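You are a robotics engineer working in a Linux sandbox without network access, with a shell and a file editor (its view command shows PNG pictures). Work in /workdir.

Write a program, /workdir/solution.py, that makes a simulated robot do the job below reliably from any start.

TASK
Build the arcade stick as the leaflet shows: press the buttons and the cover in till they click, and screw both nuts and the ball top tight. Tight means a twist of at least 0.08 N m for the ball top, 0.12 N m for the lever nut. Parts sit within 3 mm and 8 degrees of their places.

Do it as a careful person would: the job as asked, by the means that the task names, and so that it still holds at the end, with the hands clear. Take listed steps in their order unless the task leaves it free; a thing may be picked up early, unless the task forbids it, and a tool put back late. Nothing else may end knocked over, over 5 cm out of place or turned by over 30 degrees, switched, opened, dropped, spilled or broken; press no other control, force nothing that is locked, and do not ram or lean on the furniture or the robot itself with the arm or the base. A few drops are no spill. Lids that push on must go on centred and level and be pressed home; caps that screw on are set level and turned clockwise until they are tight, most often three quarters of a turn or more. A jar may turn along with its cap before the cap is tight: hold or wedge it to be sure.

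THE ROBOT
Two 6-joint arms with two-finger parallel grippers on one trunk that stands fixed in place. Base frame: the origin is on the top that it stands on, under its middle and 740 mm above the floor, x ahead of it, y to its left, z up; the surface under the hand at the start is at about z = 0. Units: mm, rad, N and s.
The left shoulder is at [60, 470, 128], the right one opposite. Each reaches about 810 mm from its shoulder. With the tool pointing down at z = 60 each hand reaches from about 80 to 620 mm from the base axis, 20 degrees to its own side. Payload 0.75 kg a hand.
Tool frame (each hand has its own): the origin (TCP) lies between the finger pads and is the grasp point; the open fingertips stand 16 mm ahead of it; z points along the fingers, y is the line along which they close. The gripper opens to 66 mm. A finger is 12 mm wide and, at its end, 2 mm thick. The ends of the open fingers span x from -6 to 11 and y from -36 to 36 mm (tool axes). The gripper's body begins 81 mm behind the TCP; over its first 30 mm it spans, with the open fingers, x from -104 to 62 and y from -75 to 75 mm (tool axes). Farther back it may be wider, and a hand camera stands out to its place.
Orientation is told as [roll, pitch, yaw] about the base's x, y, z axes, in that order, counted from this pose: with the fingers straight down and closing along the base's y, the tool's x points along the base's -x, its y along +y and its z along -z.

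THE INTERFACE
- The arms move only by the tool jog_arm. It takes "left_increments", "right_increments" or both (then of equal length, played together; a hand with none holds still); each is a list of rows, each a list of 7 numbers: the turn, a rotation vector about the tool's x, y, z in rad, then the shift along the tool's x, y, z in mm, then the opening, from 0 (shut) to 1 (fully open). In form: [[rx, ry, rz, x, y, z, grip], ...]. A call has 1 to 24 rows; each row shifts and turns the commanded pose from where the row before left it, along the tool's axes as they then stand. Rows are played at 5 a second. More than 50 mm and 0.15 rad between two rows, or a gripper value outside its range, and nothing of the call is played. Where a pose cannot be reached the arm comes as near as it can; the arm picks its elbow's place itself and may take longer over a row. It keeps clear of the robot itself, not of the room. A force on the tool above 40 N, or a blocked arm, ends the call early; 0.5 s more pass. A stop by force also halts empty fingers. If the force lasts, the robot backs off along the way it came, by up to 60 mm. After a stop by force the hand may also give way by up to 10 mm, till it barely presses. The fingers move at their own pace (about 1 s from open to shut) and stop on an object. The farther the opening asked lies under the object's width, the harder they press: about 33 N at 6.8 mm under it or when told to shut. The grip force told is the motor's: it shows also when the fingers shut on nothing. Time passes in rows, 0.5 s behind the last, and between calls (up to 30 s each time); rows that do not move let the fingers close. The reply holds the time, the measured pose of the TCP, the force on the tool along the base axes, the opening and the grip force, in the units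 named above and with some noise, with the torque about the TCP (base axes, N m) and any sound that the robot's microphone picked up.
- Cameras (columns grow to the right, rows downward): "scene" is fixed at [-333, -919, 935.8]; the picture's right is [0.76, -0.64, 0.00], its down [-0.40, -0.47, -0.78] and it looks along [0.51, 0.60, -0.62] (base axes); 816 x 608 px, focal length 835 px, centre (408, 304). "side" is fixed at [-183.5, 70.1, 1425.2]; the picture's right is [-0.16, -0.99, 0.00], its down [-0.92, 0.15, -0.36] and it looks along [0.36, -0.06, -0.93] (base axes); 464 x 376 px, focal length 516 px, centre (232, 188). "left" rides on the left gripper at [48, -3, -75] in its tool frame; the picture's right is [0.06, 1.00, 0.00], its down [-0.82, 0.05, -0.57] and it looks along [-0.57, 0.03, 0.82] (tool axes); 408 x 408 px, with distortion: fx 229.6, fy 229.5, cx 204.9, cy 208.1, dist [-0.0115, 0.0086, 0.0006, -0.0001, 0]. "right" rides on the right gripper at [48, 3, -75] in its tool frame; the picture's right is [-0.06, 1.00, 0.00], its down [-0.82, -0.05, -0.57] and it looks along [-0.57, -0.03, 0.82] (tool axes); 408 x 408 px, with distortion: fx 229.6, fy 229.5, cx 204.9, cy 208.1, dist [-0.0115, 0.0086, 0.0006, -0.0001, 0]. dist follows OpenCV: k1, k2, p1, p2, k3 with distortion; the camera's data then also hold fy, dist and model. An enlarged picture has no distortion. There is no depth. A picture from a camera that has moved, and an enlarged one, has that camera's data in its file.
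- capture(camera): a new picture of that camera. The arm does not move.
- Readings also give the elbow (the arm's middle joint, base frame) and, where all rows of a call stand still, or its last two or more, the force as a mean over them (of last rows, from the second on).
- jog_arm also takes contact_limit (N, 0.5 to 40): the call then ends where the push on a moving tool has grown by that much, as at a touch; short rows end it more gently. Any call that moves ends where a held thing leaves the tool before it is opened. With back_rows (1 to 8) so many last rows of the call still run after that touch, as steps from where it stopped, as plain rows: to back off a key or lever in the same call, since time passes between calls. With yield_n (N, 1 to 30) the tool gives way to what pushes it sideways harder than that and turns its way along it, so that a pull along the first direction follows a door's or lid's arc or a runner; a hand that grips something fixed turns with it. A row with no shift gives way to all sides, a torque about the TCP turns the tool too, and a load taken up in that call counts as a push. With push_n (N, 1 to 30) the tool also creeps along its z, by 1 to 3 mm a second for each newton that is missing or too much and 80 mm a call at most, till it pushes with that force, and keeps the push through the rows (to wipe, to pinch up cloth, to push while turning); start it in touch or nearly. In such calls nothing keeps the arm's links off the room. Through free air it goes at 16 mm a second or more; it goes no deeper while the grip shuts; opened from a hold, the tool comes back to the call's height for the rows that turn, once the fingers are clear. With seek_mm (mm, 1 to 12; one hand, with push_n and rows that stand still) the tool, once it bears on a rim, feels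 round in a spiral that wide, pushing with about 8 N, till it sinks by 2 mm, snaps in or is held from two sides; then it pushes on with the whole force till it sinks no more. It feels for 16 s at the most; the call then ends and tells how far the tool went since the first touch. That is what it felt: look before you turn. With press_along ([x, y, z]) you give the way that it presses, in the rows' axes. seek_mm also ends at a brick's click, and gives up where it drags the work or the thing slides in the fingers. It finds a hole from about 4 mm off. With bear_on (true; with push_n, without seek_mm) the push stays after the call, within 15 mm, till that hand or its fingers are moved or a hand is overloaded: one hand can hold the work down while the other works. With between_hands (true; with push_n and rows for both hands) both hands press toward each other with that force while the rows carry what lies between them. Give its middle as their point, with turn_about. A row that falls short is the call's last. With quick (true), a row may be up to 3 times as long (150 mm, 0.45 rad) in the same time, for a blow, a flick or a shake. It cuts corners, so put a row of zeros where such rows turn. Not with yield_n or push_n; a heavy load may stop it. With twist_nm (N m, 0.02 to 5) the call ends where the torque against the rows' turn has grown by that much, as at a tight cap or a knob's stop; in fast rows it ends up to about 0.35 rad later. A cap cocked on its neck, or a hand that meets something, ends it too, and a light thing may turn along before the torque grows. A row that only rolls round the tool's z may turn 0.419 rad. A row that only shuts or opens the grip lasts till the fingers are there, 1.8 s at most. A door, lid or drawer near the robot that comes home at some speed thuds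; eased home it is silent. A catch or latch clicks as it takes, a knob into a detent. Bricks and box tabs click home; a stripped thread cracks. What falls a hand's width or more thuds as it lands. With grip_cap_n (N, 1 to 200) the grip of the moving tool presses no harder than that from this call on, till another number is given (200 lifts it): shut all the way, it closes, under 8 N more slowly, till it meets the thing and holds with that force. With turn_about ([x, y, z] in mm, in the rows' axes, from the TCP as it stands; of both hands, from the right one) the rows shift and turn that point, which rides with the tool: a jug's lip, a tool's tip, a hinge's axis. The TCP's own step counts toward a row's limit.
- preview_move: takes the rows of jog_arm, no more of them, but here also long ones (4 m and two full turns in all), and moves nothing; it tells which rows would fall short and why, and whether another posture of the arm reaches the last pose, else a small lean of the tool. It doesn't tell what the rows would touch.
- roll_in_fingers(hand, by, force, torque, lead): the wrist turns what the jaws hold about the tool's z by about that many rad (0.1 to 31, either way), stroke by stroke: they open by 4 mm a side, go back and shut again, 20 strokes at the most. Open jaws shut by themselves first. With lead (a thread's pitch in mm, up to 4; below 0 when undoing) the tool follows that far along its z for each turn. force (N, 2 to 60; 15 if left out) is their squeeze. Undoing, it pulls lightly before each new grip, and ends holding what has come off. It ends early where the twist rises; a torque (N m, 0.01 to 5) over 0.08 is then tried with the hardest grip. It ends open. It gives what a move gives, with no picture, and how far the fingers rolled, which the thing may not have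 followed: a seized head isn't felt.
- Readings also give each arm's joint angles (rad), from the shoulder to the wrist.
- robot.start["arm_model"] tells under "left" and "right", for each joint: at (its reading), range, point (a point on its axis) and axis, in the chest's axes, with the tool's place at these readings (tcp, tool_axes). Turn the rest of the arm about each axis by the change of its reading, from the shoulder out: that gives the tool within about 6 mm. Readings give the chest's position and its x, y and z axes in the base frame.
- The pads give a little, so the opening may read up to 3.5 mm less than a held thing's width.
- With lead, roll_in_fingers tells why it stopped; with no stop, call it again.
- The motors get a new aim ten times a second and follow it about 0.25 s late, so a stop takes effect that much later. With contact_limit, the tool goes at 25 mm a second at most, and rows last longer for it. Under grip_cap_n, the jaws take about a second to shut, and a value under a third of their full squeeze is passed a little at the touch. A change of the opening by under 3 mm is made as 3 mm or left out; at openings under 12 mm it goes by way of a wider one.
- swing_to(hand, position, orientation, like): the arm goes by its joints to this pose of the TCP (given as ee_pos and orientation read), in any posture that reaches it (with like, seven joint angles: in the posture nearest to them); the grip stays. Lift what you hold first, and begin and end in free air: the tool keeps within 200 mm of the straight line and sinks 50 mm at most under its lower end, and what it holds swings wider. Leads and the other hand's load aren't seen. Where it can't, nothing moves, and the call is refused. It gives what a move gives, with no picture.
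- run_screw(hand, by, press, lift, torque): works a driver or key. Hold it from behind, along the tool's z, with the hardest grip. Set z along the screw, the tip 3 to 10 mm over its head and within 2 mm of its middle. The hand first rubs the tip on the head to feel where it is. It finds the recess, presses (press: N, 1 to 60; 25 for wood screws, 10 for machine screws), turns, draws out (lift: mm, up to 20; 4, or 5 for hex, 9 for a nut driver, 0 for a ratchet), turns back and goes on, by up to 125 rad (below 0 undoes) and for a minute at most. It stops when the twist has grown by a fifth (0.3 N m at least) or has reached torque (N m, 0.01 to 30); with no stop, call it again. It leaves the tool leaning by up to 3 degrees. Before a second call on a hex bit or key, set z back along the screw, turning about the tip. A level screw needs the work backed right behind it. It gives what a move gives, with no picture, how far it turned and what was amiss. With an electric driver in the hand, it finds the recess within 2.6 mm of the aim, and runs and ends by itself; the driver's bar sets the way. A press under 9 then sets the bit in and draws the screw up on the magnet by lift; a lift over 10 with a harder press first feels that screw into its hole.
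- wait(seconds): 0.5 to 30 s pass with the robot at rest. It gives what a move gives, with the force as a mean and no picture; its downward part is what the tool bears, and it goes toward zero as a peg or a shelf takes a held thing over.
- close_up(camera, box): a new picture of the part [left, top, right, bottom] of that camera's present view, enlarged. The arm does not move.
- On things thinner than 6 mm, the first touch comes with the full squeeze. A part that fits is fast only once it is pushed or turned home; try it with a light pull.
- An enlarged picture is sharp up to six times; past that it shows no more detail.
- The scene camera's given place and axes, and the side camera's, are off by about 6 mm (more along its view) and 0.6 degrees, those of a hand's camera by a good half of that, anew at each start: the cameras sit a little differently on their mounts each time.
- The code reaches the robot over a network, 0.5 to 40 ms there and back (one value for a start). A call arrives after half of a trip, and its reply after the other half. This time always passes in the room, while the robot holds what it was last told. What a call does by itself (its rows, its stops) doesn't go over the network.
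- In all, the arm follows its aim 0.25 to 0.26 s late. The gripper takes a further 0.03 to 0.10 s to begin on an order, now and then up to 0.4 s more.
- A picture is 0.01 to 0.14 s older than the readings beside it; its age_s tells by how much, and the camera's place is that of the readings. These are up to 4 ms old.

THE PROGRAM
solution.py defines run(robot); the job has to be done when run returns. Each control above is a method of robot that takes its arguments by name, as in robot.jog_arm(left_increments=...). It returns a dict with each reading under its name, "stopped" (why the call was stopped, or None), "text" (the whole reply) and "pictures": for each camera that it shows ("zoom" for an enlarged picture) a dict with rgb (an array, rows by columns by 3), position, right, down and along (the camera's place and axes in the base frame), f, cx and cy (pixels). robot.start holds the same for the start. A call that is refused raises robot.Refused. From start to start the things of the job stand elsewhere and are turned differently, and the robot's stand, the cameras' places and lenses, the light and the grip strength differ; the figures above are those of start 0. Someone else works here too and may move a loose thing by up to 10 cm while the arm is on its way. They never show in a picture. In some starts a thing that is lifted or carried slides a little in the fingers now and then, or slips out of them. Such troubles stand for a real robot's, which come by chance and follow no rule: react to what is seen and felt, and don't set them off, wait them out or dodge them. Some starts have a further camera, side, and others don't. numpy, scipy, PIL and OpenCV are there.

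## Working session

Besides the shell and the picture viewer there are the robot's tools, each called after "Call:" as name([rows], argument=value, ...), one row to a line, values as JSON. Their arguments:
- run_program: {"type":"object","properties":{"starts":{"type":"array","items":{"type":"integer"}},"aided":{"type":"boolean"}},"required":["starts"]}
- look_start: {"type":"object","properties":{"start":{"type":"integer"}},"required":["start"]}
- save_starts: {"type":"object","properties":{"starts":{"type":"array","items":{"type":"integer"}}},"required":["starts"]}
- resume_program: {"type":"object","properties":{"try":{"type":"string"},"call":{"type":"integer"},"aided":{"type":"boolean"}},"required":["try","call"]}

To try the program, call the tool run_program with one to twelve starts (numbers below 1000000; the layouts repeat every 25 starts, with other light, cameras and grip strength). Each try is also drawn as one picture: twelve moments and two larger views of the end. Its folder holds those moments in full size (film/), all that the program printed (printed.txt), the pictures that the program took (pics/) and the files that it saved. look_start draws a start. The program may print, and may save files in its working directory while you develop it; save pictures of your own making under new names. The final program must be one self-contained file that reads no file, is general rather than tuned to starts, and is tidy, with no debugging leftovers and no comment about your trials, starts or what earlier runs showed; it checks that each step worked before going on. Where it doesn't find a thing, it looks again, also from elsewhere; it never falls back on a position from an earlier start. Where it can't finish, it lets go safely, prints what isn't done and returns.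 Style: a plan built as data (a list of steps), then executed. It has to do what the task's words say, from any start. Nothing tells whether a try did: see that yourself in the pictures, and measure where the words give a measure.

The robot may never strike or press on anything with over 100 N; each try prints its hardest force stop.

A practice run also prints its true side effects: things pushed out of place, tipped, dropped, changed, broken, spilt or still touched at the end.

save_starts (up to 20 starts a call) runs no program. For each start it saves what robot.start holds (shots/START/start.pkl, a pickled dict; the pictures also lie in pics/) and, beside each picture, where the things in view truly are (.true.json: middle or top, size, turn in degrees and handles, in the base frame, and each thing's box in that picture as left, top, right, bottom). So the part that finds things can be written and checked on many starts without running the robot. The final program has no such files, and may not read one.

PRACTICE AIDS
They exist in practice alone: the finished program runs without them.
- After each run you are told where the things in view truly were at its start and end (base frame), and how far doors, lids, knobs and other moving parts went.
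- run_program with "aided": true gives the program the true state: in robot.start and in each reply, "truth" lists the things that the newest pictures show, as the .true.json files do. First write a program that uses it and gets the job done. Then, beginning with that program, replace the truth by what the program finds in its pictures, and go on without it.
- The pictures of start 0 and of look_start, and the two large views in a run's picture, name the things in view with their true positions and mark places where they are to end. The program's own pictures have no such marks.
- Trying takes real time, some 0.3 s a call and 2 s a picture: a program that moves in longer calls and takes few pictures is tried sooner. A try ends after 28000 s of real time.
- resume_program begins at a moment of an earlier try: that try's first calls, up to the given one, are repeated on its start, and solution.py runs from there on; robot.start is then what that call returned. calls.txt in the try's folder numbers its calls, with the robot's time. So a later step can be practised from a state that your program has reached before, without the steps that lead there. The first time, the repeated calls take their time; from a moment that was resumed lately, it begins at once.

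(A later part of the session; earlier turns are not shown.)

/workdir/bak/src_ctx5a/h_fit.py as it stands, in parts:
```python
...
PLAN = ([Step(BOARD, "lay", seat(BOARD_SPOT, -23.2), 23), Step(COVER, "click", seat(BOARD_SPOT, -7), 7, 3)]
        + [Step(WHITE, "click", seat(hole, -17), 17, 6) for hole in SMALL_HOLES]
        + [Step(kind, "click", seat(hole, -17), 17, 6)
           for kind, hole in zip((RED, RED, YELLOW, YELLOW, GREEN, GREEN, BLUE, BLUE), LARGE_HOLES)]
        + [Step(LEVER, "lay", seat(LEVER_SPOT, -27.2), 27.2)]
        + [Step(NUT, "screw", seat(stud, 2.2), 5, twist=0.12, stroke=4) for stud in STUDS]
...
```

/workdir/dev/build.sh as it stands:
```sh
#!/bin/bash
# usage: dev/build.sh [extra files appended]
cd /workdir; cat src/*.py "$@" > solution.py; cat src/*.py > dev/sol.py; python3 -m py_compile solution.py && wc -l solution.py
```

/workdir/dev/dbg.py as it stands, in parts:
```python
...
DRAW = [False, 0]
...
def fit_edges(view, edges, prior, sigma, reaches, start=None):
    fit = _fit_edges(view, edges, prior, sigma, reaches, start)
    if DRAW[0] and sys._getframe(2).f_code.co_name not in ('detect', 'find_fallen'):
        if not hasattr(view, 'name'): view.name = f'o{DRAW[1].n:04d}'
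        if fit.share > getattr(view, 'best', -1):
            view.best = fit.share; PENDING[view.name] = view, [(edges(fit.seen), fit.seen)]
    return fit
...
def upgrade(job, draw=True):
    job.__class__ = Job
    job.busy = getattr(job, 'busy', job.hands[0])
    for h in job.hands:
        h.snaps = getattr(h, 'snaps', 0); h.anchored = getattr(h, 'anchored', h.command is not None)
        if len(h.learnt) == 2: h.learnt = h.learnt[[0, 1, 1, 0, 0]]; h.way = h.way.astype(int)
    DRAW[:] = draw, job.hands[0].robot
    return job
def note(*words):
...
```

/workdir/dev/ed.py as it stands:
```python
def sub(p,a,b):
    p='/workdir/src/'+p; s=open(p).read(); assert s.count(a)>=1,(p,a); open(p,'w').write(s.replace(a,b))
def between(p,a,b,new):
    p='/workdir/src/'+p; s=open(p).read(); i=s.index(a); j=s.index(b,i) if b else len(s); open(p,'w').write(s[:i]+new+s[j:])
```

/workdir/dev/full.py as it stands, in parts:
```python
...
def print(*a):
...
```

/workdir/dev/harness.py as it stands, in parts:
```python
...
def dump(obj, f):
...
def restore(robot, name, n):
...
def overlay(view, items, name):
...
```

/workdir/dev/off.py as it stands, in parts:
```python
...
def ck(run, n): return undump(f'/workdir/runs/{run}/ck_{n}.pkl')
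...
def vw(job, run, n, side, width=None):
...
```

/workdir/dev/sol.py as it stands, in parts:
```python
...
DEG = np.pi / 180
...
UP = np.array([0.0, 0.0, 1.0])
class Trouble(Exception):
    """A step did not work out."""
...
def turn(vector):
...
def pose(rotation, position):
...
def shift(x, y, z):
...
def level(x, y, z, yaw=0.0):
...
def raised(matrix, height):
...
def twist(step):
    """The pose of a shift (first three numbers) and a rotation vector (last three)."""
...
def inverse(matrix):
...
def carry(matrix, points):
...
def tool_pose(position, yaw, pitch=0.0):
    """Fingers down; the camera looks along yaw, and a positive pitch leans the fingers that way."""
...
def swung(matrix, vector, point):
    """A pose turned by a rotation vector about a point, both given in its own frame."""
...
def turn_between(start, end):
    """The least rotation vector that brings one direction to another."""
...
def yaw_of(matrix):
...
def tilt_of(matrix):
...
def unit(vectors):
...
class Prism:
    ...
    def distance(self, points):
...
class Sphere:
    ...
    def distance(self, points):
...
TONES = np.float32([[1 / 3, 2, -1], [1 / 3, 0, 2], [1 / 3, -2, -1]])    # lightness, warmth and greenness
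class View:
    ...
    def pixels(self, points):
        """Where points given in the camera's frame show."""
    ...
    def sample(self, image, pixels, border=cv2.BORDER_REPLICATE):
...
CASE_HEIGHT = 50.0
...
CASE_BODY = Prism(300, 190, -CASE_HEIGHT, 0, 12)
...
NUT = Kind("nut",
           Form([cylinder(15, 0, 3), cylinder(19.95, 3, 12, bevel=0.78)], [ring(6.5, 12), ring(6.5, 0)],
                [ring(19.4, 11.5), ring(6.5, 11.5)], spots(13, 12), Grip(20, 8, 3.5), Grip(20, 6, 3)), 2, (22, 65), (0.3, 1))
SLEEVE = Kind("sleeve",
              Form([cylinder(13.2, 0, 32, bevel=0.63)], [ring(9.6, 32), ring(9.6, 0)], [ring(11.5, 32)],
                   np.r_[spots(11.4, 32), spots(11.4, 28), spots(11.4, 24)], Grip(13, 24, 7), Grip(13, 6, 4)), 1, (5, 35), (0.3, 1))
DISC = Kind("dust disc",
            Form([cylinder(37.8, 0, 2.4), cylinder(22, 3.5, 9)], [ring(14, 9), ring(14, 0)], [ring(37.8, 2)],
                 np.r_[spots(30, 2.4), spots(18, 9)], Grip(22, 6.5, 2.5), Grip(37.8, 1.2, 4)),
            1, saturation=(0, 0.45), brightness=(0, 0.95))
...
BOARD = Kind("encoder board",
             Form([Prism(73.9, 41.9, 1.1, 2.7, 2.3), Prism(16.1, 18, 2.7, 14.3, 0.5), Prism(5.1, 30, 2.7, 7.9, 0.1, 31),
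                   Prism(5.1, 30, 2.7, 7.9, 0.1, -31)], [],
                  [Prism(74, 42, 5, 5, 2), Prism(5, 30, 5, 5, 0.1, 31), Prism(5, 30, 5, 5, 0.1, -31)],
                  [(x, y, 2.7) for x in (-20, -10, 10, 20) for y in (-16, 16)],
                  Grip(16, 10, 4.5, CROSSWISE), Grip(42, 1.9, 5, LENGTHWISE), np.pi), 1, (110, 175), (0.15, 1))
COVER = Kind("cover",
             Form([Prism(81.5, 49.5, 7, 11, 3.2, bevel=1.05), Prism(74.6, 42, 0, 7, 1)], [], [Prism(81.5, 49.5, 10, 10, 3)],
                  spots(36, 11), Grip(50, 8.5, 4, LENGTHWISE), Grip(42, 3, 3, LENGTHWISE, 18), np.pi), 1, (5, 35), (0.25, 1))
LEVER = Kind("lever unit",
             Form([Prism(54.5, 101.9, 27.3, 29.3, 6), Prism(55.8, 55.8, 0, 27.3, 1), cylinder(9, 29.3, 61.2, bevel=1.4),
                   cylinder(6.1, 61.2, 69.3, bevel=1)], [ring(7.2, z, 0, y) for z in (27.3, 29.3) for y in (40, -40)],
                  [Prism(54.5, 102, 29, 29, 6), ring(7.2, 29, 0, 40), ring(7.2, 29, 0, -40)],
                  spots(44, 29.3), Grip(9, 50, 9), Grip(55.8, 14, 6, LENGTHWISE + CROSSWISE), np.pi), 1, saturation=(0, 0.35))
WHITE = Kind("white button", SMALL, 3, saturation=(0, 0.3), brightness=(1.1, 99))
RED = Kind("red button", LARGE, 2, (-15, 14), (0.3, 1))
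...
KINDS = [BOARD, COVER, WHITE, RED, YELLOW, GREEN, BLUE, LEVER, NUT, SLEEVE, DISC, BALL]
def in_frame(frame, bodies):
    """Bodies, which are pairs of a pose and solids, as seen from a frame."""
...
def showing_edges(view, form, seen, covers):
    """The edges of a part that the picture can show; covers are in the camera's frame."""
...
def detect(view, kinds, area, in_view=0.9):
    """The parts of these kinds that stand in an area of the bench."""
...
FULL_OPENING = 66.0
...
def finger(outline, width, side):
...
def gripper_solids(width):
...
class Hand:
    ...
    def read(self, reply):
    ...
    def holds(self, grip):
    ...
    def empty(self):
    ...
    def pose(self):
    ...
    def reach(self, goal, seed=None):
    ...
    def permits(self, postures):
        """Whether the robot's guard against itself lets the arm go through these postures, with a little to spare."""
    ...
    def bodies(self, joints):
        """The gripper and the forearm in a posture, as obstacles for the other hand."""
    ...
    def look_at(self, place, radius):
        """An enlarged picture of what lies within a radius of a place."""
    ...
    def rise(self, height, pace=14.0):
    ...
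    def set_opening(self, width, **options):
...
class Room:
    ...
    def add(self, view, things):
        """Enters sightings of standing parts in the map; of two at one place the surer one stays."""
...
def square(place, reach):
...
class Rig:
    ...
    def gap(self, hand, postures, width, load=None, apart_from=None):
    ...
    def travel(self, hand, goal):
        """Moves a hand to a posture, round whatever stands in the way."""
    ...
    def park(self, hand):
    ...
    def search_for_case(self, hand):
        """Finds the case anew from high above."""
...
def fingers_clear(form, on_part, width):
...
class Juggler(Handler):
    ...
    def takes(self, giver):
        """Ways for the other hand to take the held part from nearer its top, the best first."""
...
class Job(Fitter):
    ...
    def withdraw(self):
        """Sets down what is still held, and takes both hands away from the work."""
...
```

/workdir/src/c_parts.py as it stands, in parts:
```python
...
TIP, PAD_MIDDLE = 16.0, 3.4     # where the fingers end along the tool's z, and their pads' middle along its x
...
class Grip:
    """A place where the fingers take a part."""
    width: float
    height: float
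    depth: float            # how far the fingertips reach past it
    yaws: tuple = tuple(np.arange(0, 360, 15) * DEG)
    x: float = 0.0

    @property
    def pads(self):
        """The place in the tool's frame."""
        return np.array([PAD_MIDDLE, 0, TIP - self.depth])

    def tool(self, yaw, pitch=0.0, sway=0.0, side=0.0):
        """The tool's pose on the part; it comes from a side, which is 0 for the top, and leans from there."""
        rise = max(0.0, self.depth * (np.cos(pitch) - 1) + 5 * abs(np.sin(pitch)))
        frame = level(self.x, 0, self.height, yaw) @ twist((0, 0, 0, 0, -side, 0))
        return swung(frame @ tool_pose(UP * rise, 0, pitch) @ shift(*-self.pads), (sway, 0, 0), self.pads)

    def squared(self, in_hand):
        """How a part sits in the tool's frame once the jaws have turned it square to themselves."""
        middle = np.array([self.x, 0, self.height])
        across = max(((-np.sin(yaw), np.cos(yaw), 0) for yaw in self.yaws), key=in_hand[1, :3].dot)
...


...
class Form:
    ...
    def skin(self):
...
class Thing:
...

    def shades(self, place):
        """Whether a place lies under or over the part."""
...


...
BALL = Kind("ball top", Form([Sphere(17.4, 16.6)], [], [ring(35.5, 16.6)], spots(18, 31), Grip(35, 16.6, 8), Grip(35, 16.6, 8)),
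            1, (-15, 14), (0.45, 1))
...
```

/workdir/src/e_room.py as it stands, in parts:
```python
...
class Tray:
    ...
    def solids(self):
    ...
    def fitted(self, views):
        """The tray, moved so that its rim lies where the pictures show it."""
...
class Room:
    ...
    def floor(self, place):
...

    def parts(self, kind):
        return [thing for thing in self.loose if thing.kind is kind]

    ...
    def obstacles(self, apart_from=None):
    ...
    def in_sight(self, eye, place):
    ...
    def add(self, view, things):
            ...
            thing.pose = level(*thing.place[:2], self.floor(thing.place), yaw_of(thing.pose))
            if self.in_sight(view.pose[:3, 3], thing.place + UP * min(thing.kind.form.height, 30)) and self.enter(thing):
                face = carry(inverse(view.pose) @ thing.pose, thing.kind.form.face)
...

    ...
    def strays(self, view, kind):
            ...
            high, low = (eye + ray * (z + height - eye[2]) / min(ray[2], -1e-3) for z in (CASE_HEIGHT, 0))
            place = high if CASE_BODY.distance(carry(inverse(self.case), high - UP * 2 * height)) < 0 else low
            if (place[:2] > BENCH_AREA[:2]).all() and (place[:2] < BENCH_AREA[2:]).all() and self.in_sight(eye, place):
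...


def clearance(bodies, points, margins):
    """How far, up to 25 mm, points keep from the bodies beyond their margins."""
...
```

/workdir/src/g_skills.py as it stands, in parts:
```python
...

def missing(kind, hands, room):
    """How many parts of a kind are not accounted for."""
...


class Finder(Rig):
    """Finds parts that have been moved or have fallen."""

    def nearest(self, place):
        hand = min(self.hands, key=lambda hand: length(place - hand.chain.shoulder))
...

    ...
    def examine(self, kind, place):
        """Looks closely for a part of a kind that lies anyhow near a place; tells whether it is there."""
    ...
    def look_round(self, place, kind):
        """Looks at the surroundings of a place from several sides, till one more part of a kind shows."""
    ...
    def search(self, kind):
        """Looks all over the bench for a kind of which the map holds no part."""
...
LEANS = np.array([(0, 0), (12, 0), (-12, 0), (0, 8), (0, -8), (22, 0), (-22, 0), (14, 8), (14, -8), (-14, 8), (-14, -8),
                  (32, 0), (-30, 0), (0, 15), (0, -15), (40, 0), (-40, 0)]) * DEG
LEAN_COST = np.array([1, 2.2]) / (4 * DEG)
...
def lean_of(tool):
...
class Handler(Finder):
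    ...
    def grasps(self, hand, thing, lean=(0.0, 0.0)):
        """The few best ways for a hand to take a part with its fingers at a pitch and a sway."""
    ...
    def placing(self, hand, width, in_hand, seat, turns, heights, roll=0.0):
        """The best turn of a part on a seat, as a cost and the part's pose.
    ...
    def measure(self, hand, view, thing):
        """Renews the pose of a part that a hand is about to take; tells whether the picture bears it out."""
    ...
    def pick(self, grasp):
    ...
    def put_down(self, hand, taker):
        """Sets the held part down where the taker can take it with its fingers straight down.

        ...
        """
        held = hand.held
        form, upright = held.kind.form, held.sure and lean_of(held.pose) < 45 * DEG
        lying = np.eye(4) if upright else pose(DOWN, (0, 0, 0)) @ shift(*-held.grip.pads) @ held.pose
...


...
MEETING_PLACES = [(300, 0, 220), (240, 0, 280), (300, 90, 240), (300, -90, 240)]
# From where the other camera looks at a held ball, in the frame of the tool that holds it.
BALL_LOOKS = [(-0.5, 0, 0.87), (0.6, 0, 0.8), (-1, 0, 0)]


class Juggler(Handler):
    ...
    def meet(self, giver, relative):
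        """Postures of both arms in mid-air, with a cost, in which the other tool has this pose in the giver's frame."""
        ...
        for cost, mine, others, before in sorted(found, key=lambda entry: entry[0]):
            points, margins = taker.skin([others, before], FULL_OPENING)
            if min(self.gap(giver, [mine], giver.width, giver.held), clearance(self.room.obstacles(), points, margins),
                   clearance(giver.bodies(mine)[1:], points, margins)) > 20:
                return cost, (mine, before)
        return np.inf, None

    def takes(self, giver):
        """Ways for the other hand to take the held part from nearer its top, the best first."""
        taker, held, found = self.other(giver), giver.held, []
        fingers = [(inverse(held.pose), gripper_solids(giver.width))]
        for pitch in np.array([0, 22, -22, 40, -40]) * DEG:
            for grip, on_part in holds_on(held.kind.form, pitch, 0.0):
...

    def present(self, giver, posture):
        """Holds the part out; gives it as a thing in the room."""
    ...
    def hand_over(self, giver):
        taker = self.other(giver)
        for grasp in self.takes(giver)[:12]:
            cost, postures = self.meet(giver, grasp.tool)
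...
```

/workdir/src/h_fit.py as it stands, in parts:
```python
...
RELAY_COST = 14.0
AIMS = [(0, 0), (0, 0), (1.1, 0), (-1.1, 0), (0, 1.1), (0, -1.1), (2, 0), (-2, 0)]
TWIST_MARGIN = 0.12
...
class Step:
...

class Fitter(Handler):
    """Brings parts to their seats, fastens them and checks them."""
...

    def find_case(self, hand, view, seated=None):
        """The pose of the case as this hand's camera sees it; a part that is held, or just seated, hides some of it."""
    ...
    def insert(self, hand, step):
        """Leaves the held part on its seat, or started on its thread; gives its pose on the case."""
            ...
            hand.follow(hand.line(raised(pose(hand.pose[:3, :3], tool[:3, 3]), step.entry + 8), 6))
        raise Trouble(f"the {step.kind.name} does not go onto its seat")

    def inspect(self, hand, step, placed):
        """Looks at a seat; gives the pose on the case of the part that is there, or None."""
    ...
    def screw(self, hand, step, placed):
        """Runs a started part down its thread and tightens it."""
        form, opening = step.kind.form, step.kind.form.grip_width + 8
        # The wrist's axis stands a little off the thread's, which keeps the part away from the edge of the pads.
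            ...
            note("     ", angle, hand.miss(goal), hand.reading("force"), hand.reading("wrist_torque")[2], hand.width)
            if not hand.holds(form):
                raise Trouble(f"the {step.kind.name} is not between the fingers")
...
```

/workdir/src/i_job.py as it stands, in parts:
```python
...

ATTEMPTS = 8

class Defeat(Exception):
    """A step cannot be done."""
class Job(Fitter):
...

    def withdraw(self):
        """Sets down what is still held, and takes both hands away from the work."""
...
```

View /workdir/v/b.png

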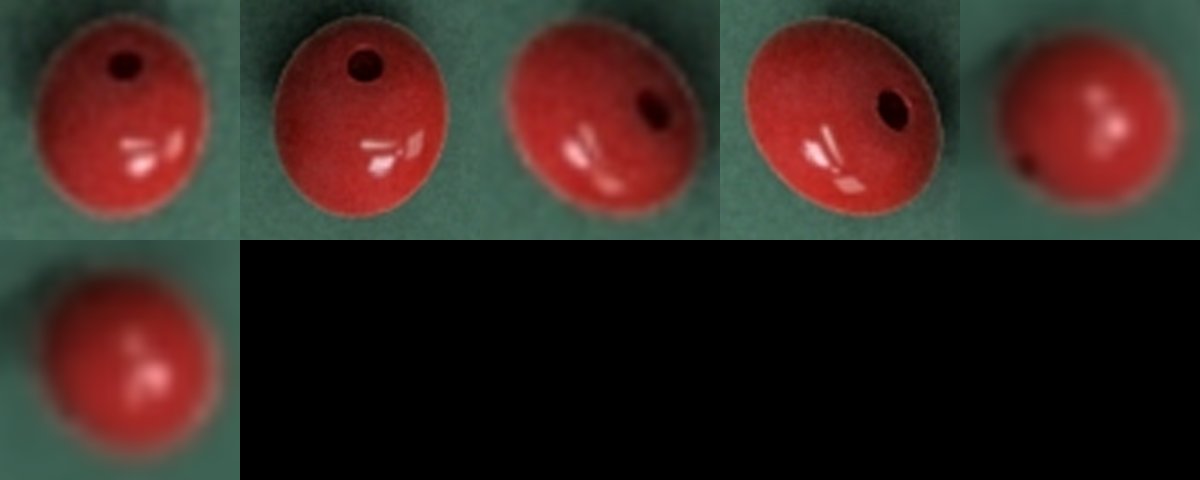

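```bash
cd /workdir; cat >> src/c_parts.py <<'E'


def find_hole(view, seen):
    """The direction in which the ball's hole lies, in the ball's frame; None where the picture shows no dark spot on it."""
    ball = BALL.form.solids[0]
    x, y = np.mgrid[-0.9:0.9:0.02, -0.9:0.9:0.02].reshape(2, -1)
    frame = turn(turn_between(UP, inverse(seen)[:3, 3] - UP * ball.z))
    ways = np.c_[x, y, np.sqrt(np.abs(1 - x * x - y * y))][x * x + y * y < 0.85] @ frame.T
    across = unit(np.cross(ways, frame[:, 0]))[:, None]
    angles = np.arange(0, 360, 30)[:, None] * DEG
    circle = np.cos(angles) * across + np.sin(angles) * np.cross(ways[:, None], across)
    inner, outer = (view.sample(view.smooth[..., 0], view.pixels(carry(seen, UP * ball.z + ball.radius * unit(
        ball.radius * ways[:, None] + radius * circle)))) for radius in (1.8, 4.6))
    darkness = np.maximum(0.75 - inner.max(1) / outer.min(1), 0)
    darkness *= ways @ ways[darkness.argmax()] > 0.98
    note("  hole", darkness.max(), (darkness > 0).sum())
    return unit(darkness @ ways) if darkness.max() > 0.05 else None
E
python3 - <<'E'
exec(open('/workdir/dev/ed.py').read())
sub('g_skills.py','''# From where the other camera looks at a held ball, in the frame of the tool that holds it.
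BALL_LOOKS = [(-0.5, 0, 0.87), (0.6, 0, 0.8), (-1, 0, 0)]
''','''# How the other hand is turned to look at a held ball: round the fingers that hold it, and away from them.
BALL_LOOKS = np.array([(180, 120), (0, 115), (180, 62)]) * DEG
''')
sub('g_skills.py','''            points, margins = taker.skin([others, before], FULL_OPENING)
            if min(self.gap(giver, [mine], giver.width, giver.held), clearance(self.room.obstacles(), points, margins),
                   clearance(giver.bodies(mine)[1:], points, margins)) > 20:
''','''            bodies = self.room.obstacles() + giver.bodies(mine)
            if min(self.gap(giver, [mine], giver.width, giver.held), clearance(bodies, *taker.skin([before], FULL_OPENING))) > 15:
''')
open('/workdir/src/g_skills.py','a').write('''
    def hole_seen(self, holder, hand):
        """Looks at the held ball with a hand's camera; where its hole shows, the ball's pose is set by it."""
        held = holder.held
        thing = Thing(BALL, holder.pose @ held.pose, standing=False)
        view = hand.look_at(thing.middle, 28)
        hole = find_hole(view, inverse(view.pose) @ thing.pose) if hand is holder or self.measure(hand, view, thing) else None
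        if hole is not None:
            held.pose, held.sure = swung(held.pose, turn_between(-UP, hole), BALL.form.middle), True
        return hole is not None

    def orient_ball(self, holder):
        """Finds out which way the hole of the held ball points.  Where it shows nowhere, it is under a finger."""
        held, other = holder.held, self.other(holder)
        if self.hole_seen(holder, holder) or held.sure:
            return
        for spin, slant in BALL_LOOKS:
            look = level(*held.middle, spin) @ twist((0, 0, 0, 0, -slant, 0)) @ shift(32, 0, -5)
            postures = None if held.sure else self.meet(holder, look)[1]
            if postures:
                self.present(holder, postures[0])
                other.jaws = 1.0
                try:
                    self.travel(other, postures[1])
                    self.hole_seen(holder, other)
                finally:
                    self.park(other)
        if not held.sure:
            held.pose = swung(held.pose, turn_between(UP, held.pose[1, :3]), BALL.form.middle)
''')
between('h_fit.py','class Fitter(Handler):','    def find_case(','''class Fitter(Juggler):
    """Brings parts to their seats, fastens them and checks them."""

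    def seat_of(self, step):
        bases = [thing.pose for thing in self.room.fitted if thing.kind is step.base]
        return bases[0] @ step.seat if bases else step.seat

    def seating(self, hand, step, in_hand):
        """The best turn of a part on its seat, as a cost and the part's pose on the case."""
        form, seat = step.kind.form, self.room.case @ self.seat_of(step)
        tips = carry(seat @ inverse(in_hand), UP * TIP)[2]
        cost, placed = self.placing(hand, form.grip.width, in_hand, seat, np.arange(0, 6.28, form.symmetry or 15 * DEG),
                                    (max(step.release, CASE_HEIGHT + 3 - tips), step.entry + 30), step.stroke)
        return cost, None if placed is None else inverse(self.room.case) @ placed

    def choices(self, step):
        """Grasps of the parts for a step, the best first; one counts for less where the part has to be taken again."""
        form, found, seatings = step.kind.form, [], {}
        for lean in LEANS:
            while found and found[0][0] < np.abs(lean) @ LEAN_COST + 2:
                yield found.pop(0)[1]
            for thing, hand in product(self.room.parts(step.kind), self.hands):
                for grasp in self.grasps(hand, thing, lean):
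                    key = hand, *lean, form.symmetry and round(yaw_of(grasp.on_part), 1)
                    if grasp.grip is form.grip and key not in seatings:
                        seatings[key] = min(self.seating(hand, step, inverse(grasp.on_part))[0], RELAY_COST)
                    onward = seatings[key] if grasp.grip is form.grip else RELAY_COST + 8 * lean_of(grasp.on_part)
                    found.append((grasp.cost + onward + 20 * max(0.0, 0.2 - thing.merit), grasp))
            found.sort(key=lambda entry: entry[0])
        yield from (grasp for _, grasp in found)

    def take(self, step):
        """Picks up a part for a step."""
        self.search(step.kind)
        for grasp in islice(self.choices(step), 40):
            if grasp.hand.permits(grasp.postures):
                note("grasp", grasp.hand.side, grasp.thing.place, grasp.cost, grasp.opening, lean_of(grasp.on_part) / DEG, True)
                return self.pick(grasp)
        thing = self.room.parts(step.kind)[0]
        self.examine(step.kind, thing.middle)
        raise Trouble(f"the fingers find no room round the {step.kind.name}")

    def fetch(self, step):
        """Leaves the busy hand holding the part of a step so that it can seat it."""
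        form = step.kind.form
        upright = [inverse(form.grip.tool(yaw)) for yaw in form.grip.yaws[:2]]
        for _ in range(6):
            if self.busy.held is None:
                self.take(step)
            hand, held = self.busy, self.busy.held
            if step.kind is BALL:
                self.orient_ball(hand)
            if (held.sure or step.kind is BALL) and not held.from_top:
                self.hand_over(hand)
            elif held.sure and self.seating(hand, step, held.pose)[0] < RELAY_COST + 4:
                return
            else:
                self.put_down(hand, min(self.hands, key=lambda hand: min(self.seating(hand, step, way)[0] for way in upright)))
        raise Trouble(f"no hand gets a good hold of the {step.kind.name}")

''')
sub('h_fit.py','AIMS = [(0, 0), (0, 0), (1.1, 0), (-1.1, 0), (0, 1.1), (0, -1.1), (2, 0), (-2, 0)]','AIMS = [(0, 0), (0, 0), (1.3, 0), (-1.3, 0), (0, 1.1), (0, -1.1)]')
sub('h_fit.py','''        raise Trouble(f"the {step.kind.name} does not go onto''','''        hand.held.sure = False
        raise Trouble(f"the {step.kind.name} does not go onto''')
sub('h_fit.py','step.kind.form.grip_width + 8','step.kind.form.grip.width + 8')
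sub('h_fit.py','hand.holds(form)','hand.holds(form.grip)')
sub('c_parts.py','''    def shades(self, place):''','''    @property
    def from_top(self):
        """Whether a held part is held as it has to be for its seat."""
        return self.pose[2, 2] < -np.cos(45 * DEG) and (self.grip is self.kind.form.grip or self.kind is BALL)

    def shades(self, place):''')
sub('g_skills.py','held.sure and lean_of(held.pose) < 45 * DEG','held.sure and held.from_top')
between('g_skills.py','def missing(kind','class Finder','')
sub('g_skills.py','''    def nearest(self, place):''','''    def missing(self, kind):
        """How many parts of a kind are not accounted for."""
        things = self.room.loose + self.room.fitted + [hand.held for hand in self.hands if hand.held]
        return kind.count - sum(thing.kind is kind for thing in things)

    def nearest(self, place):''')
between('i_job.py','ATTEMPTS = 8','    def withdraw','''ATTEMPTS = 10


class Job(Fitter):
    """Works through a plan, and gets over mishaps on the way."""

    def get_clear(self, hand):
        """Opens a hand that has nothing proper in its fingers, and lifts it off the work."""
        with suppress(Trouble):
            hand.set_opening(0 if hand.held else max(hand.width + 8, 30))
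        if hand.empty():
            hand.held = None
        if self.gap(hand, [hand.joints], hand.width, hand.held) < 15 or hand.pose[2, 3] < 70:
            hand.rise(50)

    def recover(self, trouble, kind, seated):
        """Gets the hand clear, and finds again what is lost."""
        hand = self.busy
        place = hand.pose[:3, 3] * (1, 1, 0)
        with suppress(Trouble):
            self.get_clear(hand)
        if isinstance(trouble, CaseLost):
            self.search_for_case(hand)
        if hand.held is None and self.missing(kind) > seated:
            self.look_round(place + UP * self.room.top(place), kind)

    def carry_out(self, step):
        placed = None
        for hand in self.hands:
            hand.snaps = 0
        for _ in range(ATTEMPTS):
            try:
                if placed is None:
                    self.fetch(step)
                    placed = self.insert(self.busy, step)
                found = self.inspect(self.busy, step, placed)
                if found is None:
                    placed = None
                    raise Trouble(f"the {step.kind.name} is not on its seat")
                if step.method != "lay":
                    (self.press if step.method == "click" else self.screw)(self.busy, step, found)
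                self.room.fitted.append(Thing(step.kind, found if step.method == "lay" else placed))
                return
            except Trouble as trouble:
                print(f"Trying again: {trouble}")
                with suppress(Trouble):
                    self.recover(trouble, step.kind, placed is not None)
        raise Defeat(f"the {step.kind.name} could not be fitted")

''')
sub('e_room.py','''    def parts(self, kind):''','''    def top(self, place):
        """The height of what a part would lie on at a place."""
        on_case = CASE_BODY.distance(carry(inverse(self.case), (*place[:2], CASE_HEIGHT / 2))) < 0
        return CASE_HEIGHT if on_case else self.floor(place)

    def parts(self, kind):''')
sub('e_room.py','place = high if CASE_BODY.distance(carry(inverse(self.case), high - UP * 2 * height)) < 0 else low','place = high if self.top(high) == CASE_HEIGHT else low')
E
grep -n "grip_width\|grip_yaws\|form.grasp\|grip_depth\|holds(form)" src/*.py
sed -i "s/not in ('detect', 'find_fallen')/not in ('detect', 'fit_together')/" dev/dbg.py
python3 - <<'E'
s=open('/workdir/dev/dbg.py').read()
s=s.replace("""    job.busy = getattr(job, 'busy', job.hands[0])
    for h in job.hands:
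        h.snaps = getattr(h, 'snaps', 0); h.anchored = getattr(h, 'anchored', h.command is not None)
        if len(h.learnt) == 2: h.learnt = h.learnt[[0, 1, 1, 0, 0]]; h.way = h.way.astype(int)
""","""    for h in job.hands: h.jaws = getattr(h, 'jaws', getattr(h, 'grip', 1.0))
    job.room.tones = getattr(job.room, 'tones', {})
""")
open('/workdir/dev/dbg.py','w').write(s)
E
dev/build.sh; PYTHONPATH=$PYTHONPATH:dev python3 dev/h2.py 0 1 2 5 7 10 13 17; ls runs/036_start53/*.pkl
```

```text
2410 solution.py
0 4.3 26 {} [('white button', array([ 210.7, -311.8]), 0.64, np.float64(1.5)), ('white button', array([ 283.5, -247.2]), 0.67, np.float64(1.3))] 694.0 586.0 [array([272.6, 232.5]), array([272.6, 210.8])]
1 3.8 26 {} [('encoder board', array([297.7, 240.2]), 0.82, np.float64(0.7))] 690.0 582.0 [array([272.6, 232.5]), array([272.6, 210.8])]
2 4.2 26 {} [('nut', array([324.2, 472.1]), 0.91, np.float64(0.6))] 690.0 638.0 [array([272.6, 232.5]), array([272.6, 210.8])]
5 4.1 26 {} [('encoder board', array([293.7, 223.9]), 0.84, np.float64(0.7))] 700.0 578.0 [array([272.6, 232.5]), array([272.6, 210.8])]
7 4.0 25 {} [('encoder board', array([306.8, 237.3]), 0.86, np.float64(0.6))] 700.0 578.0 [array([272.6, 232.5]), array([272.6, 210.8])]
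10 4.1 24 {'red button': 3, 'ball top': 0} [('red button', array([ 34.1, 261. ]), 0.73, np.float64(0.6)), ('encoder board', array([315.8, 541.1]), 0.82, np.float64(0.5)), ('red button', array([ 281.8, -255.5]), 0.93, np.float64(1.3)), ('red button', array([ 402.3, -323.5]), 0.83, np.float64(1.5))] 692.0 636.0 [array([272.6, 232.5]), array([272.6, 210.8])]
13 4.1 25 {} [('encoder board', array([287.8, 222.7]), 0.82, np.float64(0.6))] 690.0 580.0 [array([272.6, 232.5]), array([272.6, 210.8])]
17 4.2 25 {} [('green button', array([ 334.8, -385.6]), 0.81, np.float64(0.7))] 690.0 578.0 [array([272.6, 232.5]), array([272.6, 210.8])]
runs/036_start53/ck_108.pkl
runs/036_start53/ck_132.pkl
runs/036_start53/ck_169.pkl
runs/036_start53/ck_175.pkl
runs/036_start53/ck_205.pkl
runs/036_start53/ck_239.pkl
runs/036_start53/ck_269.pkl
runs/036_start53/ck_296.pkl
runs/036_start53/ck_326.pkl
runs/036_start53/ck_359.pkl
runs/036_start53/ck_390.pkl
runs/036_start53/ck_420.pkl
runs/036_start53/ck_452.pkl
runs/036_start53/ck_482.pkl
runs/036_start53/ck_511.pkl
runs/036_start53/ck_526.pkl
runs/036_start53/ck_600.pkl
runs/036_start53/ck_659.pkl
runs/036_start53/ck_685.pkl
runs/036_start53/ck_737.pkl
runs/036_start53/ck_804.pkl
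runs/036_start53/ck_83.pkl
```

```bash
cd /workdir; python3 - <<'E'
exec(open('/workdir/dev/ed.py').read())
sub('e_room.py','''            if self.in_sight(view.pose[:3, 3], thing.place + UP * min''','''            thing.sure = thing.kind is not BALL or thing.place[2] > 0   # a ball off the trays has rolled
            if self.in_sight(view.pose[:3, 3], thing.place + UP * min''')
E
dev/build.sh; cat > dev/z2.py <<'E'
exec(open('/workdir/dev/off.py').read())
job=ck('036_start53',83); job.__class__=Job
for h in job.hands: h.jaws=1.0
print(BALL.form.middle)
for kind in (RED,WHITE,NUT,SLEEVE,DISC,COVER,BOARD,LEVER,BALL):
  form=kind.form
  for side,pitch in ((90,0),(-90,0),(180,0),(180,32),(180,-30)):
    giver=job.hands[side==-90]
    on=form.rescue.tool(form.rescue.yaws[0],pitch*DEG,0,side*DEG)
    if not fingers_clear(form,on,form.rescue.width+7): print(kind.name,side,pitch,'fingers not clear'); continue
    giver.held=Thing(kind,inverse(on),grip=form.rescue); giver.width=form.rescue.width-2
    t=time.time(); T=job.takes(giver); t1=time.time()
    res=None
    for k,g in enumerate(T[:12]):
        c,p=job.meet(giver,g.tool)
        if p: res=(k,round(g.cost,1),g.grip is form.grip,int(lean_of(g.on_part)/DEG),int(tilt_of(g.tool)/DEG),round(c,1),p[0],p[1]); break
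    print(kind.name,side,pitch,len(T),round(t1-t,1),round(time.time()-t1,1),res)
    giver.held=None
E
python3 dev/z2.py
```

```text
2411 solution.py
[ 0.    0.   16.54]
red button 90 0 6 0.8 2.1 (2, np.float64(7.1), True, 21, 84, np.float64(4.9), array([ 0.77,  0.35,  1.35,  1.  ,  1.29, -1.96]), array([ 1.15,  0.11,  1.3 , -0.08,  1.21, -1.69]))
red button -90 0 10 0.8 0.7 (0, np.float64(2.3), True, 0, 90, np.float64(4.8), array([0.78, 0.37, 1.4 , 1.02, 1.26, 1.57]), array([ 1.09,  0.08,  1.35, -0.  ,  1.17,  1.59]))
red button 180 0 148 1.2 1.0 (0, np.float64(6.3), True, 0, 180, np.float64(9.0), array([ 0.86,  0.48,  2.01,  2.56,  1.53, -2.78]), array([ 0.74, -0.07,  1.92,  1.14,  0.79,  0.1 ]))
red button 180 32 122 1.1 0.8 (0, np.float64(4.2), True, 0, 148, np.float64(6.5), array([0.7 , 0.88, 0.96, 1.62, 1.93, 1.28]), array([ 1.46,  0.02,  1.65, -0.87,  0.99, -0.32]))
red button 180 -30 96 1.1 0.8 (0, np.float64(4.4), True, 0, 150, np.float64(6.0), array([ 0.74,  0.68,  1.63,  2.14,  1.78, -2.37]), array([ 1.12,  0.11,  1.31, -0.06,  1.19,  1.67]))
white button 90 0 4 0.7 0.7 (0, np.float64(14.4), True, 21, 84, np.float64(4.9), array([ 0.77,  0.35,  1.35,  1.  ,  1.29, -1.96]), array([ 1.15,  0.11,  1.3 , -0.08,  1.21, -1.69]))
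white button -90 0 6 0.8 0.8 (0, np.float64(6.9), True, 0, 90, np.float64(4.8), array([0.78, 0.37, 1.4 , 1.02, 1.26, 1.57]), array([ 1.09,  0.08,  1.35, -0.  ,  1.17,  1.59]))
white button 180 0 136 1.2 0.7 (0, np.float64(6.5), True, 40, 140, np.float64(8.3), array([ 1.11,  0.07,  1.72, -0.1 ,  0.51, -1.45]), array([0.54, 0.48, 1.66, 1.55, 1.56, 1.04]))
white button 180 32 100 1.2 0.8 (0, np.float64(4.5), True, 0, 148, np.float64(6.5), array([0.7 , 0.88, 0.96, 1.62, 1.93, 1.28]), array([ 1.46,  0.02,  1.65, -0.87,  0.99, -0.32]))
white button 180 -30 78 1.1 0.9 (0, np.float64(4.7), True, 0, 150, np.float64(6.0), array([ 0.74,  0.68,  1.63,  2.14,  1.78, -2.37]), array([ 1.12,  0.11,  1.31, -0.06,  1.19,  1.67]))
nut 90 0 8 0.8 0.8 (0, np.float64(31.4), False, 49, 140, np.float64(6.6), array([ 0.69,  0.86,  0.91,  1.55,  1.92, -1.83]), array([ 1.43,  0.03,  1.6 , -0.78,  1.02,  1.17]))
nut -90 0 10 0.8 0.8 (0, np.float64(17.2), True, 0, 90, np.float64(4.8), array([0.77, 0.36, 1.41, 1.02, 1.26, 1.55]), array([ 1.09,  0.08,  1.35, -0.  ,  1.17,  1.59]))
nut 180 0 152 1.2 0.7 (0, np.float64(6.8), True, 40, 140, np.float64(5.3), array([ 0.72,  0.96,  0.99,  1.87,  2.  , -0.32]), array([ 1.29,  0.23,  1.13, -0.37,  1.41, -2.36]))
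nut 180 32 135 1.1 0.9 (0, np.float64(5.0), True, 0, 148, np.float64(7.3), array([0.69, 0.89, 0.94, 1.62, 1.94, 1.28]), array([ 1.45,  0.01,  1.67, -0.86,  0.98,  2.82]))
nut 180 -30 113 1.1 0.9 (0, np.float64(5.5), True, 0, 150, np.float64(6.0), array([ 0.73,  0.69,  1.63,  2.13,  1.79, -2.38]), array([ 1.12,  0.11,  1.31, -0.06,  1.19,  1.67]))
sleeve 90 0 35 0.8 0.8 (0, np.float64(8.5), True, 21, 112, np.float64(6.5), array([ 1.1 ,  0.11,  1.59, -0.03,  0.77,  0.05]), array([ 0.57,  0.34,  1.5 ,  1.25,  1.45, -1.78]))
sleeve -90 0 104 0.8 0.8 (0, np.float64(5.8), True, 21, 90, np.float64(4.4), array([0.73, 0.78, 0.88, 1.18, 1.84, 1.8 ]), array([ 1.17,  0.41,  0.76, -0.16,  1.72,  2.14]))
sleeve 180 0 152 1.1 0.8 (0, np.float64(6.8), True, 40, 140, np.float64(8.6), array([ 1.11,  0.03,  1.74, -0.09,  0.53, -1.46]), array([ 0.54,  0.47,  1.65,  1.55,  1.56, -2.08]))
sleeve 180 32 138 1.1 0.9 (0, np.float64(4.4), True, 0, 148, np.float64(7.3), array([0.68, 0.91, 0.93, 1.62, 1.95, 1.27]), array([ 1.45,  0.  ,  1.67, -0.86,  0.99,  2.82]))
sleeve 180 -30 130 1.1 1.0 (0, np.float64(4.6), True, 0, 150, np.float64(6.0), array([ 0.72,  0.71,  1.64,  2.12,  1.81, -2.39]), array([ 1.12,  0.1 ,  1.31, -0.06,  1.2 ,  1.67]))
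dust disc 90 0 18 0.8 0.8 (0, np.float64(1.3), True, 0, 90, np.float64(5.0), array([ 0.74,  0.36,  1.39,  1.08,  1.29, -1.66]), array([ 1.14,  0.08,  1.35, -0.08,  1.15, -1.45]))
dust disc -90 0 38 0.8 0.8 (0, np.float64(1.1), True, 0, 90, np.float64(4.8), array([0.77, 0.37, 1.42, 1.02, 1.25, 1.54]), array([ 1.09,  0.08,  1.35, -0.  ,  1.17,  1.59]))
dust disc 180 0 152 1.2 1.0 (0, np.float64(6.3), True, 0, 180, np.float64(9.0), array([ 0.84,  0.48,  2.03,  2.55,  1.55, -2.79]), array([ 0.74, -0.07,  1.92,  1.14,  0.79,  0.1 ]))
dust disc 180 32 154 1.1 0.8 (0, np.float64(4.1), True, 0, 148, np.float64(6.5), array([0.69, 0.89, 0.94, 1.62, 1.94, 1.27]), array([ 1.46,  0.02,  1.65, -0.87,  0.99, -0.32]))
dust disc 180 -30 128 1.0 0.8 (0, np.float64(4.3), True, 0, 150, np.float64(6.0), array([ 0.73,  0.7 ,  1.63,  2.13,  1.8 , -2.38]), array([ 1.12,  0.11,  1.31, -0.06,  1.19,  1.67]))
cover 90 0 fingers not clear
cover -90 0 fingers not clear
cover 180 0 10 0.1 0.9 (0, np.float64(6.7), True, 40, 140, np.float64(5.8), array([ 0.73,  0.97,  1.03,  1.85,  2.01, -1.93]), array([ 1.29,  0.23,  1.14, -0.36,  1.4 , -2.36]))
cover 180 32 15 0.1 0.8 (0, np.float64(4.3), True, 40, 108, np.float64(5.8), array([0.78, 0.14, 2.05, 2.08, 0.92, 0.76]), array([0.99, 0.3 , 0.98, 0.17, 1.53, 2.61]))
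cover 180 -30 15 0.1 1.0 (0, np.float64(5.0), True, 21, 128, np.float64(6.2), array([ 0.7 ,  0.84,  0.91,  1.42,  1.88, -1.85]), array([ 1.4 ,  0.06,  1.51, -0.68,  1.08,  1.06]))
encoder board 90 0 8 0.1 0.8 (0, np.float64(1.1), True, 0, 90, np.float64(4.5), array([ 0.71,  0.8 ,  0.81,  1.26,  1.87, -1.76]), array([ 1.21,  0.42,  0.76, -0.23,  1.69,  2.23]))
encoder board -90 0 10 0.1 0.8 (0, np.float64(0.9), True, 0, 90, np.float64(4.3), array([0.74, 0.8 , 0.83, 1.19, 1.84, 1.44]), array([ 1.18,  0.42,  0.76, -0.16,  1.71,  2.14]))
encoder board 180 0 10 0.1 1.0 (0, np.float64(6.4), True, 0, 180, np.float64(9.0), array([ 0.84,  0.48,  2.03,  2.54,  1.56, -2.79]), array([ 0.74, -0.06,  1.91,  1.14,  0.79,  0.1 ]))
encoder board 180 32 10 0.1 0.9 (0, np.float64(4.1), True, 0, 148, np.float64(6.5), array([0.69, 0.9 , 0.94, 1.62, 1.94, 1.27]), array([ 1.46,  0.03,  1.65, -0.87,  0.99, -0.32]))
encoder board 180 -30 10 0.1 1.0 (0, np.float64(4.2), True, 0, 150, np.float64(6.0), array([ 0.73,  0.7 ,  1.63,  2.13,  1.8 , -2.39]), array([ 1.12,  0.11,  1.31, -0.06,  1.19,  1.67]))
lever unit 90 0 fingers not clear
lever unit -90 0 115 0.4 0.9 (0, np.float64(0.5), True, 0, 90, np.float64(5.2), array([0.81, 0.37, 1.32, 0.75, 1.28, 1.71]), array([ 1.11, -0.12,  1.69, -0.05,  0.79,  0.06]))
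lever unit 180 0 132 0.3 1.0 (0, np.float64(6.1), True, 0, 180, np.float64(8.9), array([ 0.67,  0.88,  0.85,  1.54,  1.95, -1.8 ]), array([ 1.63,  0.14,  2.16, -1.94,  1.2 , -0.74]))
lever unit 180 32 130 0.3 1.0 (0, np.float64(3.9), True, 0, 148, np.float64(7.0), array([0.65, 0.54, 1.65, 1.77, 1.54, 0.89]), array([ 1.15, -0.18,  1.85, -0.16,  0.56,  0.2 ]))
lever unit 180 -30 130 0.3 0.9 (0, np.float64(4.0), True, 21, 128, np.float64(5.5), array([ 0.68,  0.94,  0.94,  1.71,  1.98, -1.88]), array([ 1.29,  0.25,  1.07, -0.33,  1.48, -2.38]))
ball top 90 0 4 0.8 0.8 (0, np.float64(8.3), True, 0, 90, np.float64(4.5), array([ 0.71,  0.39,  1.5 ,  1.36,  1.3 , -1.88]), array([ 1.13,  0.35,  0.9 , -0.05,  1.56, -1.47]))
ball top -90 0 8 0.8 0.8 (0, np.float64(3.6), True, 0, 90, np.float64(4.3), array([0.75, 0.79, 0.83, 1.19, 1.84, 1.45]), array([ 1.18,  0.42,  0.79, -0.16,  1.69,  2.15]))
ball top 180 0 128 1.2 1.0 (0, np.float64(6.3), True, 0, 180, np.float64(9.0), array([ 0.85,  0.48,  2.01,  2.56,  1.53, -2.78]), array([ 0.76, -0.05,  1.91,  1.15,  0.78,  0.1 ]))
ball top 180 32 90 1.1 0.8 (0, np.float64(4.2), True, 0, 148, np.float64(6.5), array([0.7 , 0.88, 0.96, 1.62, 1.93, 1.27]), array([ 1.45,  0.04,  1.64, -0.87,  0.98, -0.32]))
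ball top 180 -30 74 1.1 0.8 (0, np.float64(4.4), True, 0, 150, np.float64(6.0), array([ 0.74,  0.69,  1.63,  2.14,  1.78, -2.38]), array([ 1.14,  0.12,  1.32, -0.08,  1.17, -1.45]))
```

```bash
cd /workdir; python3 - <<'E'
exec(open('/workdir/dev/ed.py').read())
sub('g_skills.py','''    def takes(self, giver):
        """Ways for the other hand to take the held part from nearer its top, the best first."""
        taker, held, found = self.other(giver), giver.held, []
        fingers = [(inverse(held.pose), gripper_solids(giver.width))]
''','''    def takes(self, taker, held):
        """Ways to take a part out of the other hand, from nearer its top; the best first."""
        found, fingers = [], [(inverse(held.pose), gripper_solids(held.grip.width - 2))]
''')
sub('g_skills.py','self.takes(giver)[:12]','self.takes(taker, giver.held)[:12]')
between('h_fit.py','    def choices(self, step):','    def take(self','''    def onward(self, step, grasp):
        """What it takes to get a part from a grasp to its seat."""
        held = Thing(step.kind, inverse(grasp.on_part), grip=grasp.grip)
        if held.from_top:
            return min(self.seating(grasp.hand, step, held.pose)[0], RELAY_COST)
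        return RELAY_COST + min([40] + [take.cost for take in self.takes(self.other(grasp.hand), held)])

    def choices(self, step):
        """Grasps of the parts for a step, the best first."""
        found, onward = [], {}
        for lean in LEANS:
            while found and found[0][0] < np.abs(lean) @ LEAN_COST + 2:
                yield found.pop(0)[1]
            for thing, hand in product(self.room.parts(step.kind), self.hands):
                for grasp in self.grasps(hand, thing, lean):
                    key = hand, *np.round(grasp.on_part[0 if step.kind.form.symmetry else 2:3, :3], 2).flat
                    if key not in onward:
                        onward[key] = self.onward(step, grasp)
                    found.append((grasp.cost + onward[key] + 20 * max(0.0, 0.2 - thing.merit), grasp))
            found.sort(key=lambda entry: entry[0])
        yield from (grasp for _, grasp in found)

''')
E
cat >> dev/dbg.py <<'E'
def light(view):
    v = copy(view); v.free = v.free.astype(np.uint8); del v.smooth, v.tones; return v
def heavy(v):
    v.free = v.free.astype(np.float32); v.smooth = cv2.GaussianBlur(v.rgb.astype(np.float32), (0, 0), 0.6) + 20; v.tones = np.log(v.smooth) @ TONES; return v
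_locate = locate
def locate(views, form, place, bodies):
    t = time.time(); score, found = _locate(views, form, place, bodies)
    if DRAW[0]:
        dump(([light(v) for v in views], form, place, bodies, found), f'ex_{DRAW[1].n}.pkl'); ims = []
        for v in views:
            seen = inverse(v.pose) @ found; overlay(v, [(showing_edges(v, form, seen, in_frame(v.pose, bodies)), seen)], '_t'); ims.append(cv2.resize(cv2.imread('_t.jpg'), (500, 500), interpolation=cv2.INTER_AREA))
        cv2.imwrite(f'x{DRAW[1].n:04d}.jpg', np.hstack(ims)); note('  locate time', time.time() - t)
    return score, found
_follow_up = Finder.follow_up
def _fu(job, views, kind, near, tried):
    if DRAW[0]: dump(([light(v) for v in views], kind, near, job.room), f'fu_{DRAW[1].n}.pkl'); cv2.imwrite(f'f{DRAW[1].n:04d}.jpg', views[0].rgb[:, :, ::-1])
    return _follow_up(job, views, kind, near, tried)
Finder.follow_up = _fu
E
cat > dev/drop.py <<'E'

RNG = np.random.default_rng()
TO_DROP = []
_hover = Fitter.hover
def _drop_hover(job, hand, step):
    if step in [s for s in TO_DROP if s is step]:
        TO_DROP[:] = [s for s in TO_DROP if s is not step]
        goal = raised(job.room.case @ job.seating(hand, step, hand.held.pose)[1], step.entry + 30) @ inverse(hand.held.pose)
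        t = RNG.uniform(0, 0.8); here = hand.pose
        p = here[:3, 3] * (1 - t) + goal[:3, 3] * t; p[2] = max(p[2], 60 + job.room.top(p) + step.kind.form.grip.height, 100 if abs(p[1]) < 240 else 0) + RNG.uniform(0, 30)
        for _ in range(30):
            j = hand.reach(tool_pose(p, yaw_of(here) + RNG.uniform(-.5, .5), RNG.uniform(-.3, .3) if step.kind is BALL else RNG.choice([-1, 1]) * RNG.uniform(.3, .9)))
            if j is not None and job.gap(hand, [j], hand.width, hand.held) > 8: job.travel(hand, j); break
        print('Try DROP', step.kind.name, 'at', hand.pose[:3, 3], lean_of(hand.pose) / DEG)
        hand.set_opening(66)
    return _hover(job, hand, step)
Step.__eq__ = lambda a, b: a is b
Fitter.hover = _drop_hover
def drop_steps(job, ks, drops):
    TO_DROP[:] = [PLAN[k] for k in drops]
    for k in ks:
        try: job.carry_out(PLAN[k])
        except Defeat as d:
            print('Stopped', d)
            with suppress(Trouble):
                if job.busy.held: job.put_down(job.busy, job.busy)
E
cat > dev/z3.py <<'E'
exec(open('/workdir/dev/off.py').read())
run=sys.argv[1]
job=ck(run,83); job.__class__=Job; job.room.tones={}; job.room.loose=[]
for h in job.hands: h.jaws=1.0
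keep=[(h.joints.copy(),h.width) for h in job.hands]
L=[l.split('] ',1)[1].split() for l in open(f'runs/{run}/trace.txt')]
ns=[(int(w[0]),'right' in ' '.join(w)) for w in L if w[1] in('capture','close_up') and int(w[0])<=83][-30:]
for n,side in ns:
    v=vw(job,run,n,int(side),66.); job.room.add(v,detect(v,KINDS,square(v.pose[:3,3],400)))
for h,(j,w) in zip(job.hands,keep): h.joints,h.width=j,w
print(len(job.room.loose),{k.name:v for k,v in job.room.tones.items()})
class R(Counter):
    def __init__(s): pass
for h in job.hands: h.robot=R()
dump(job,f'runs/{run}/ck_83.pkl')
E
dev/build.sh; python3 dev/z3.py 036_start53; grep -n "^ *8[2-5]" runs/036_start53/calls.txt | cut -c1-150
cat > dev/r1.py <<'E'

def run(robot):
    job = upgrade(restore(robot, '036_start53', 83))
    drop_steps(job, [5, 2], [5, 2])
    job.withdraw()
E
dev/build.sh dev/harness.py dev/dbg.py dev/full.py dev/drop.py dev/r1.py
```

```text
2416 solution.py
19 {'encoder board': array([ 5.02, -0.08,  0.31], dtype=float32), 'cover': array([ 4.92,  1.35, -0.17], dtype=float32), 'blue button': array([ 4.79, -1.95, -0.19], dtype=float32), 'red button': array([ 4.36,  2.24, -0.98], dtype=float32), 'nut': array([4.41, 1.68, 0.01], dtype=float32), 'yellow button': array([4.89, 3.04, 1.13], dtype=float32), 'white button': array([5.49, 0.11, 0.01], dtype=float32), 'green button': array([ 5.03, -0.18,  0.69], dtype=float32), 'ball top': array([ 4.35,  2.29, -1.02], dtype=float32), 'sleeve': array([ 4.46,  1.94, -0.06], dtype=float32), 'lever unit': array([ 4.8 , -0.07,  0.02], dtype=float32), 'dust disc': array([ 4.23, -0.01,  0.01], dtype=float32)}
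82:82 108.8 s close_up
83:83 108.8 s close_up
84:84 139.5 s jog_arm
85:85 139.5 s close_up
2570 solution.py
```

Call:
resume_program(try="036_start53", call=83)

```text
start 53: the program ran to its end; ended at 309 s after 106 calls; force stops 0; side effects: none; picture: runs/038_start53/film.png
truly, at the start (base frame, mm): arcade stick case middle [260.0, -22.0, 29.0], turned -87.0 degrees; lever unit middle [217.0, 442.0, 35.0], turned -90.0 degrees; shaft sleeve middle [521.0, 398.0, 16.0], turned -179.0 degrees; dust disc middle [288.0, 358.0, 9.0], turned 95.0 degrees; encoder board middle [290.0, 232.0, 11.0], turned -90.0 degrees; large push button middle [284.0, -310.0, 17.0], turned -90.0 degrees; large push button middle [417.0, -106.0, 13.0], turned 114.0 degrees; large push button middle [63.0, -324.0, 13.0], turned -21.0 degrees; large push button middle [506.0, -398.0, 13.0], turned 151.0 degrees; large push button middle [247.0, -466.0, 13.0], turned 43.0 degrees; large push button middle [346.0, -310.0, 17.0], turned -90.0 degrees; large push button middle [381.0, -458.0, 13.0], turned -21.0 degrees; large push button middle [422.0, -168.0, 13.0], turned 18.0 degrees; small push button middle [236.0, -343.0, 17.0], turned -146.0 degrees; small push button middle [284.0, -248.0, 17.0], turned -90.0 degrees; small push button middle [415.0, -276.0, 17.0], turned 89.0 degrees
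truly, at the end (base frame, mm): arcade stick case middle [260.0, -22.0, 29.0], turned -87.0 degrees; lever unit middle [217.0, 442.0, 35.0], turned -90.0 degrees; shaft sleeve middle [521.0, 398.0, 16.0], turned -179.0 degrees; dust disc middle [288.0, 358.0, 9.0], turned 95.0 degrees; encoder board middle [290.0, 232.0, 11.0], turned -90.0 degrees; large push button middle [431.0, -327.0, 20.0], turned 12.0 degrees; large push button middle [243.0, -17.0, 46.0], turned -153.0 degrees; large push button middle [63.0, -324.0, 13.0], turned -21.0 degrees; large push button middle [506.0, -398.0, 13.0], turned 151.0 degrees; large push button middle [247.0, -466.0, 13.0], turned 43.0 degrees; large push button middle [346.0, -310.0, 17.0], turned -90.0 degrees; large push button middle [381.0, -458.0, 13.0], turned -21.0 degrees; large push button middle [422.0, -168.0, 13.0], turned 18.0 degrees; small push button middle [236.0, -343.0, 17.0], turned -146.0 degrees; small push button middle [325.0, -136.0, 57.0], turned -103.0 degrees; small push button middle [324.0, -53.0, 46.0], turned 106.0 degrees
93 Try DROP red button at [ 271.18 -216.13  111.07] 25.11203945187976
94 Trying again: the red button has slipped out
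132 Trying again: the white button is no longer where it was
145 Try DROP white button at [ 313.89 -138.8   130.83] 48.97845524964858
146 Trying again: the white button has slipped out
```

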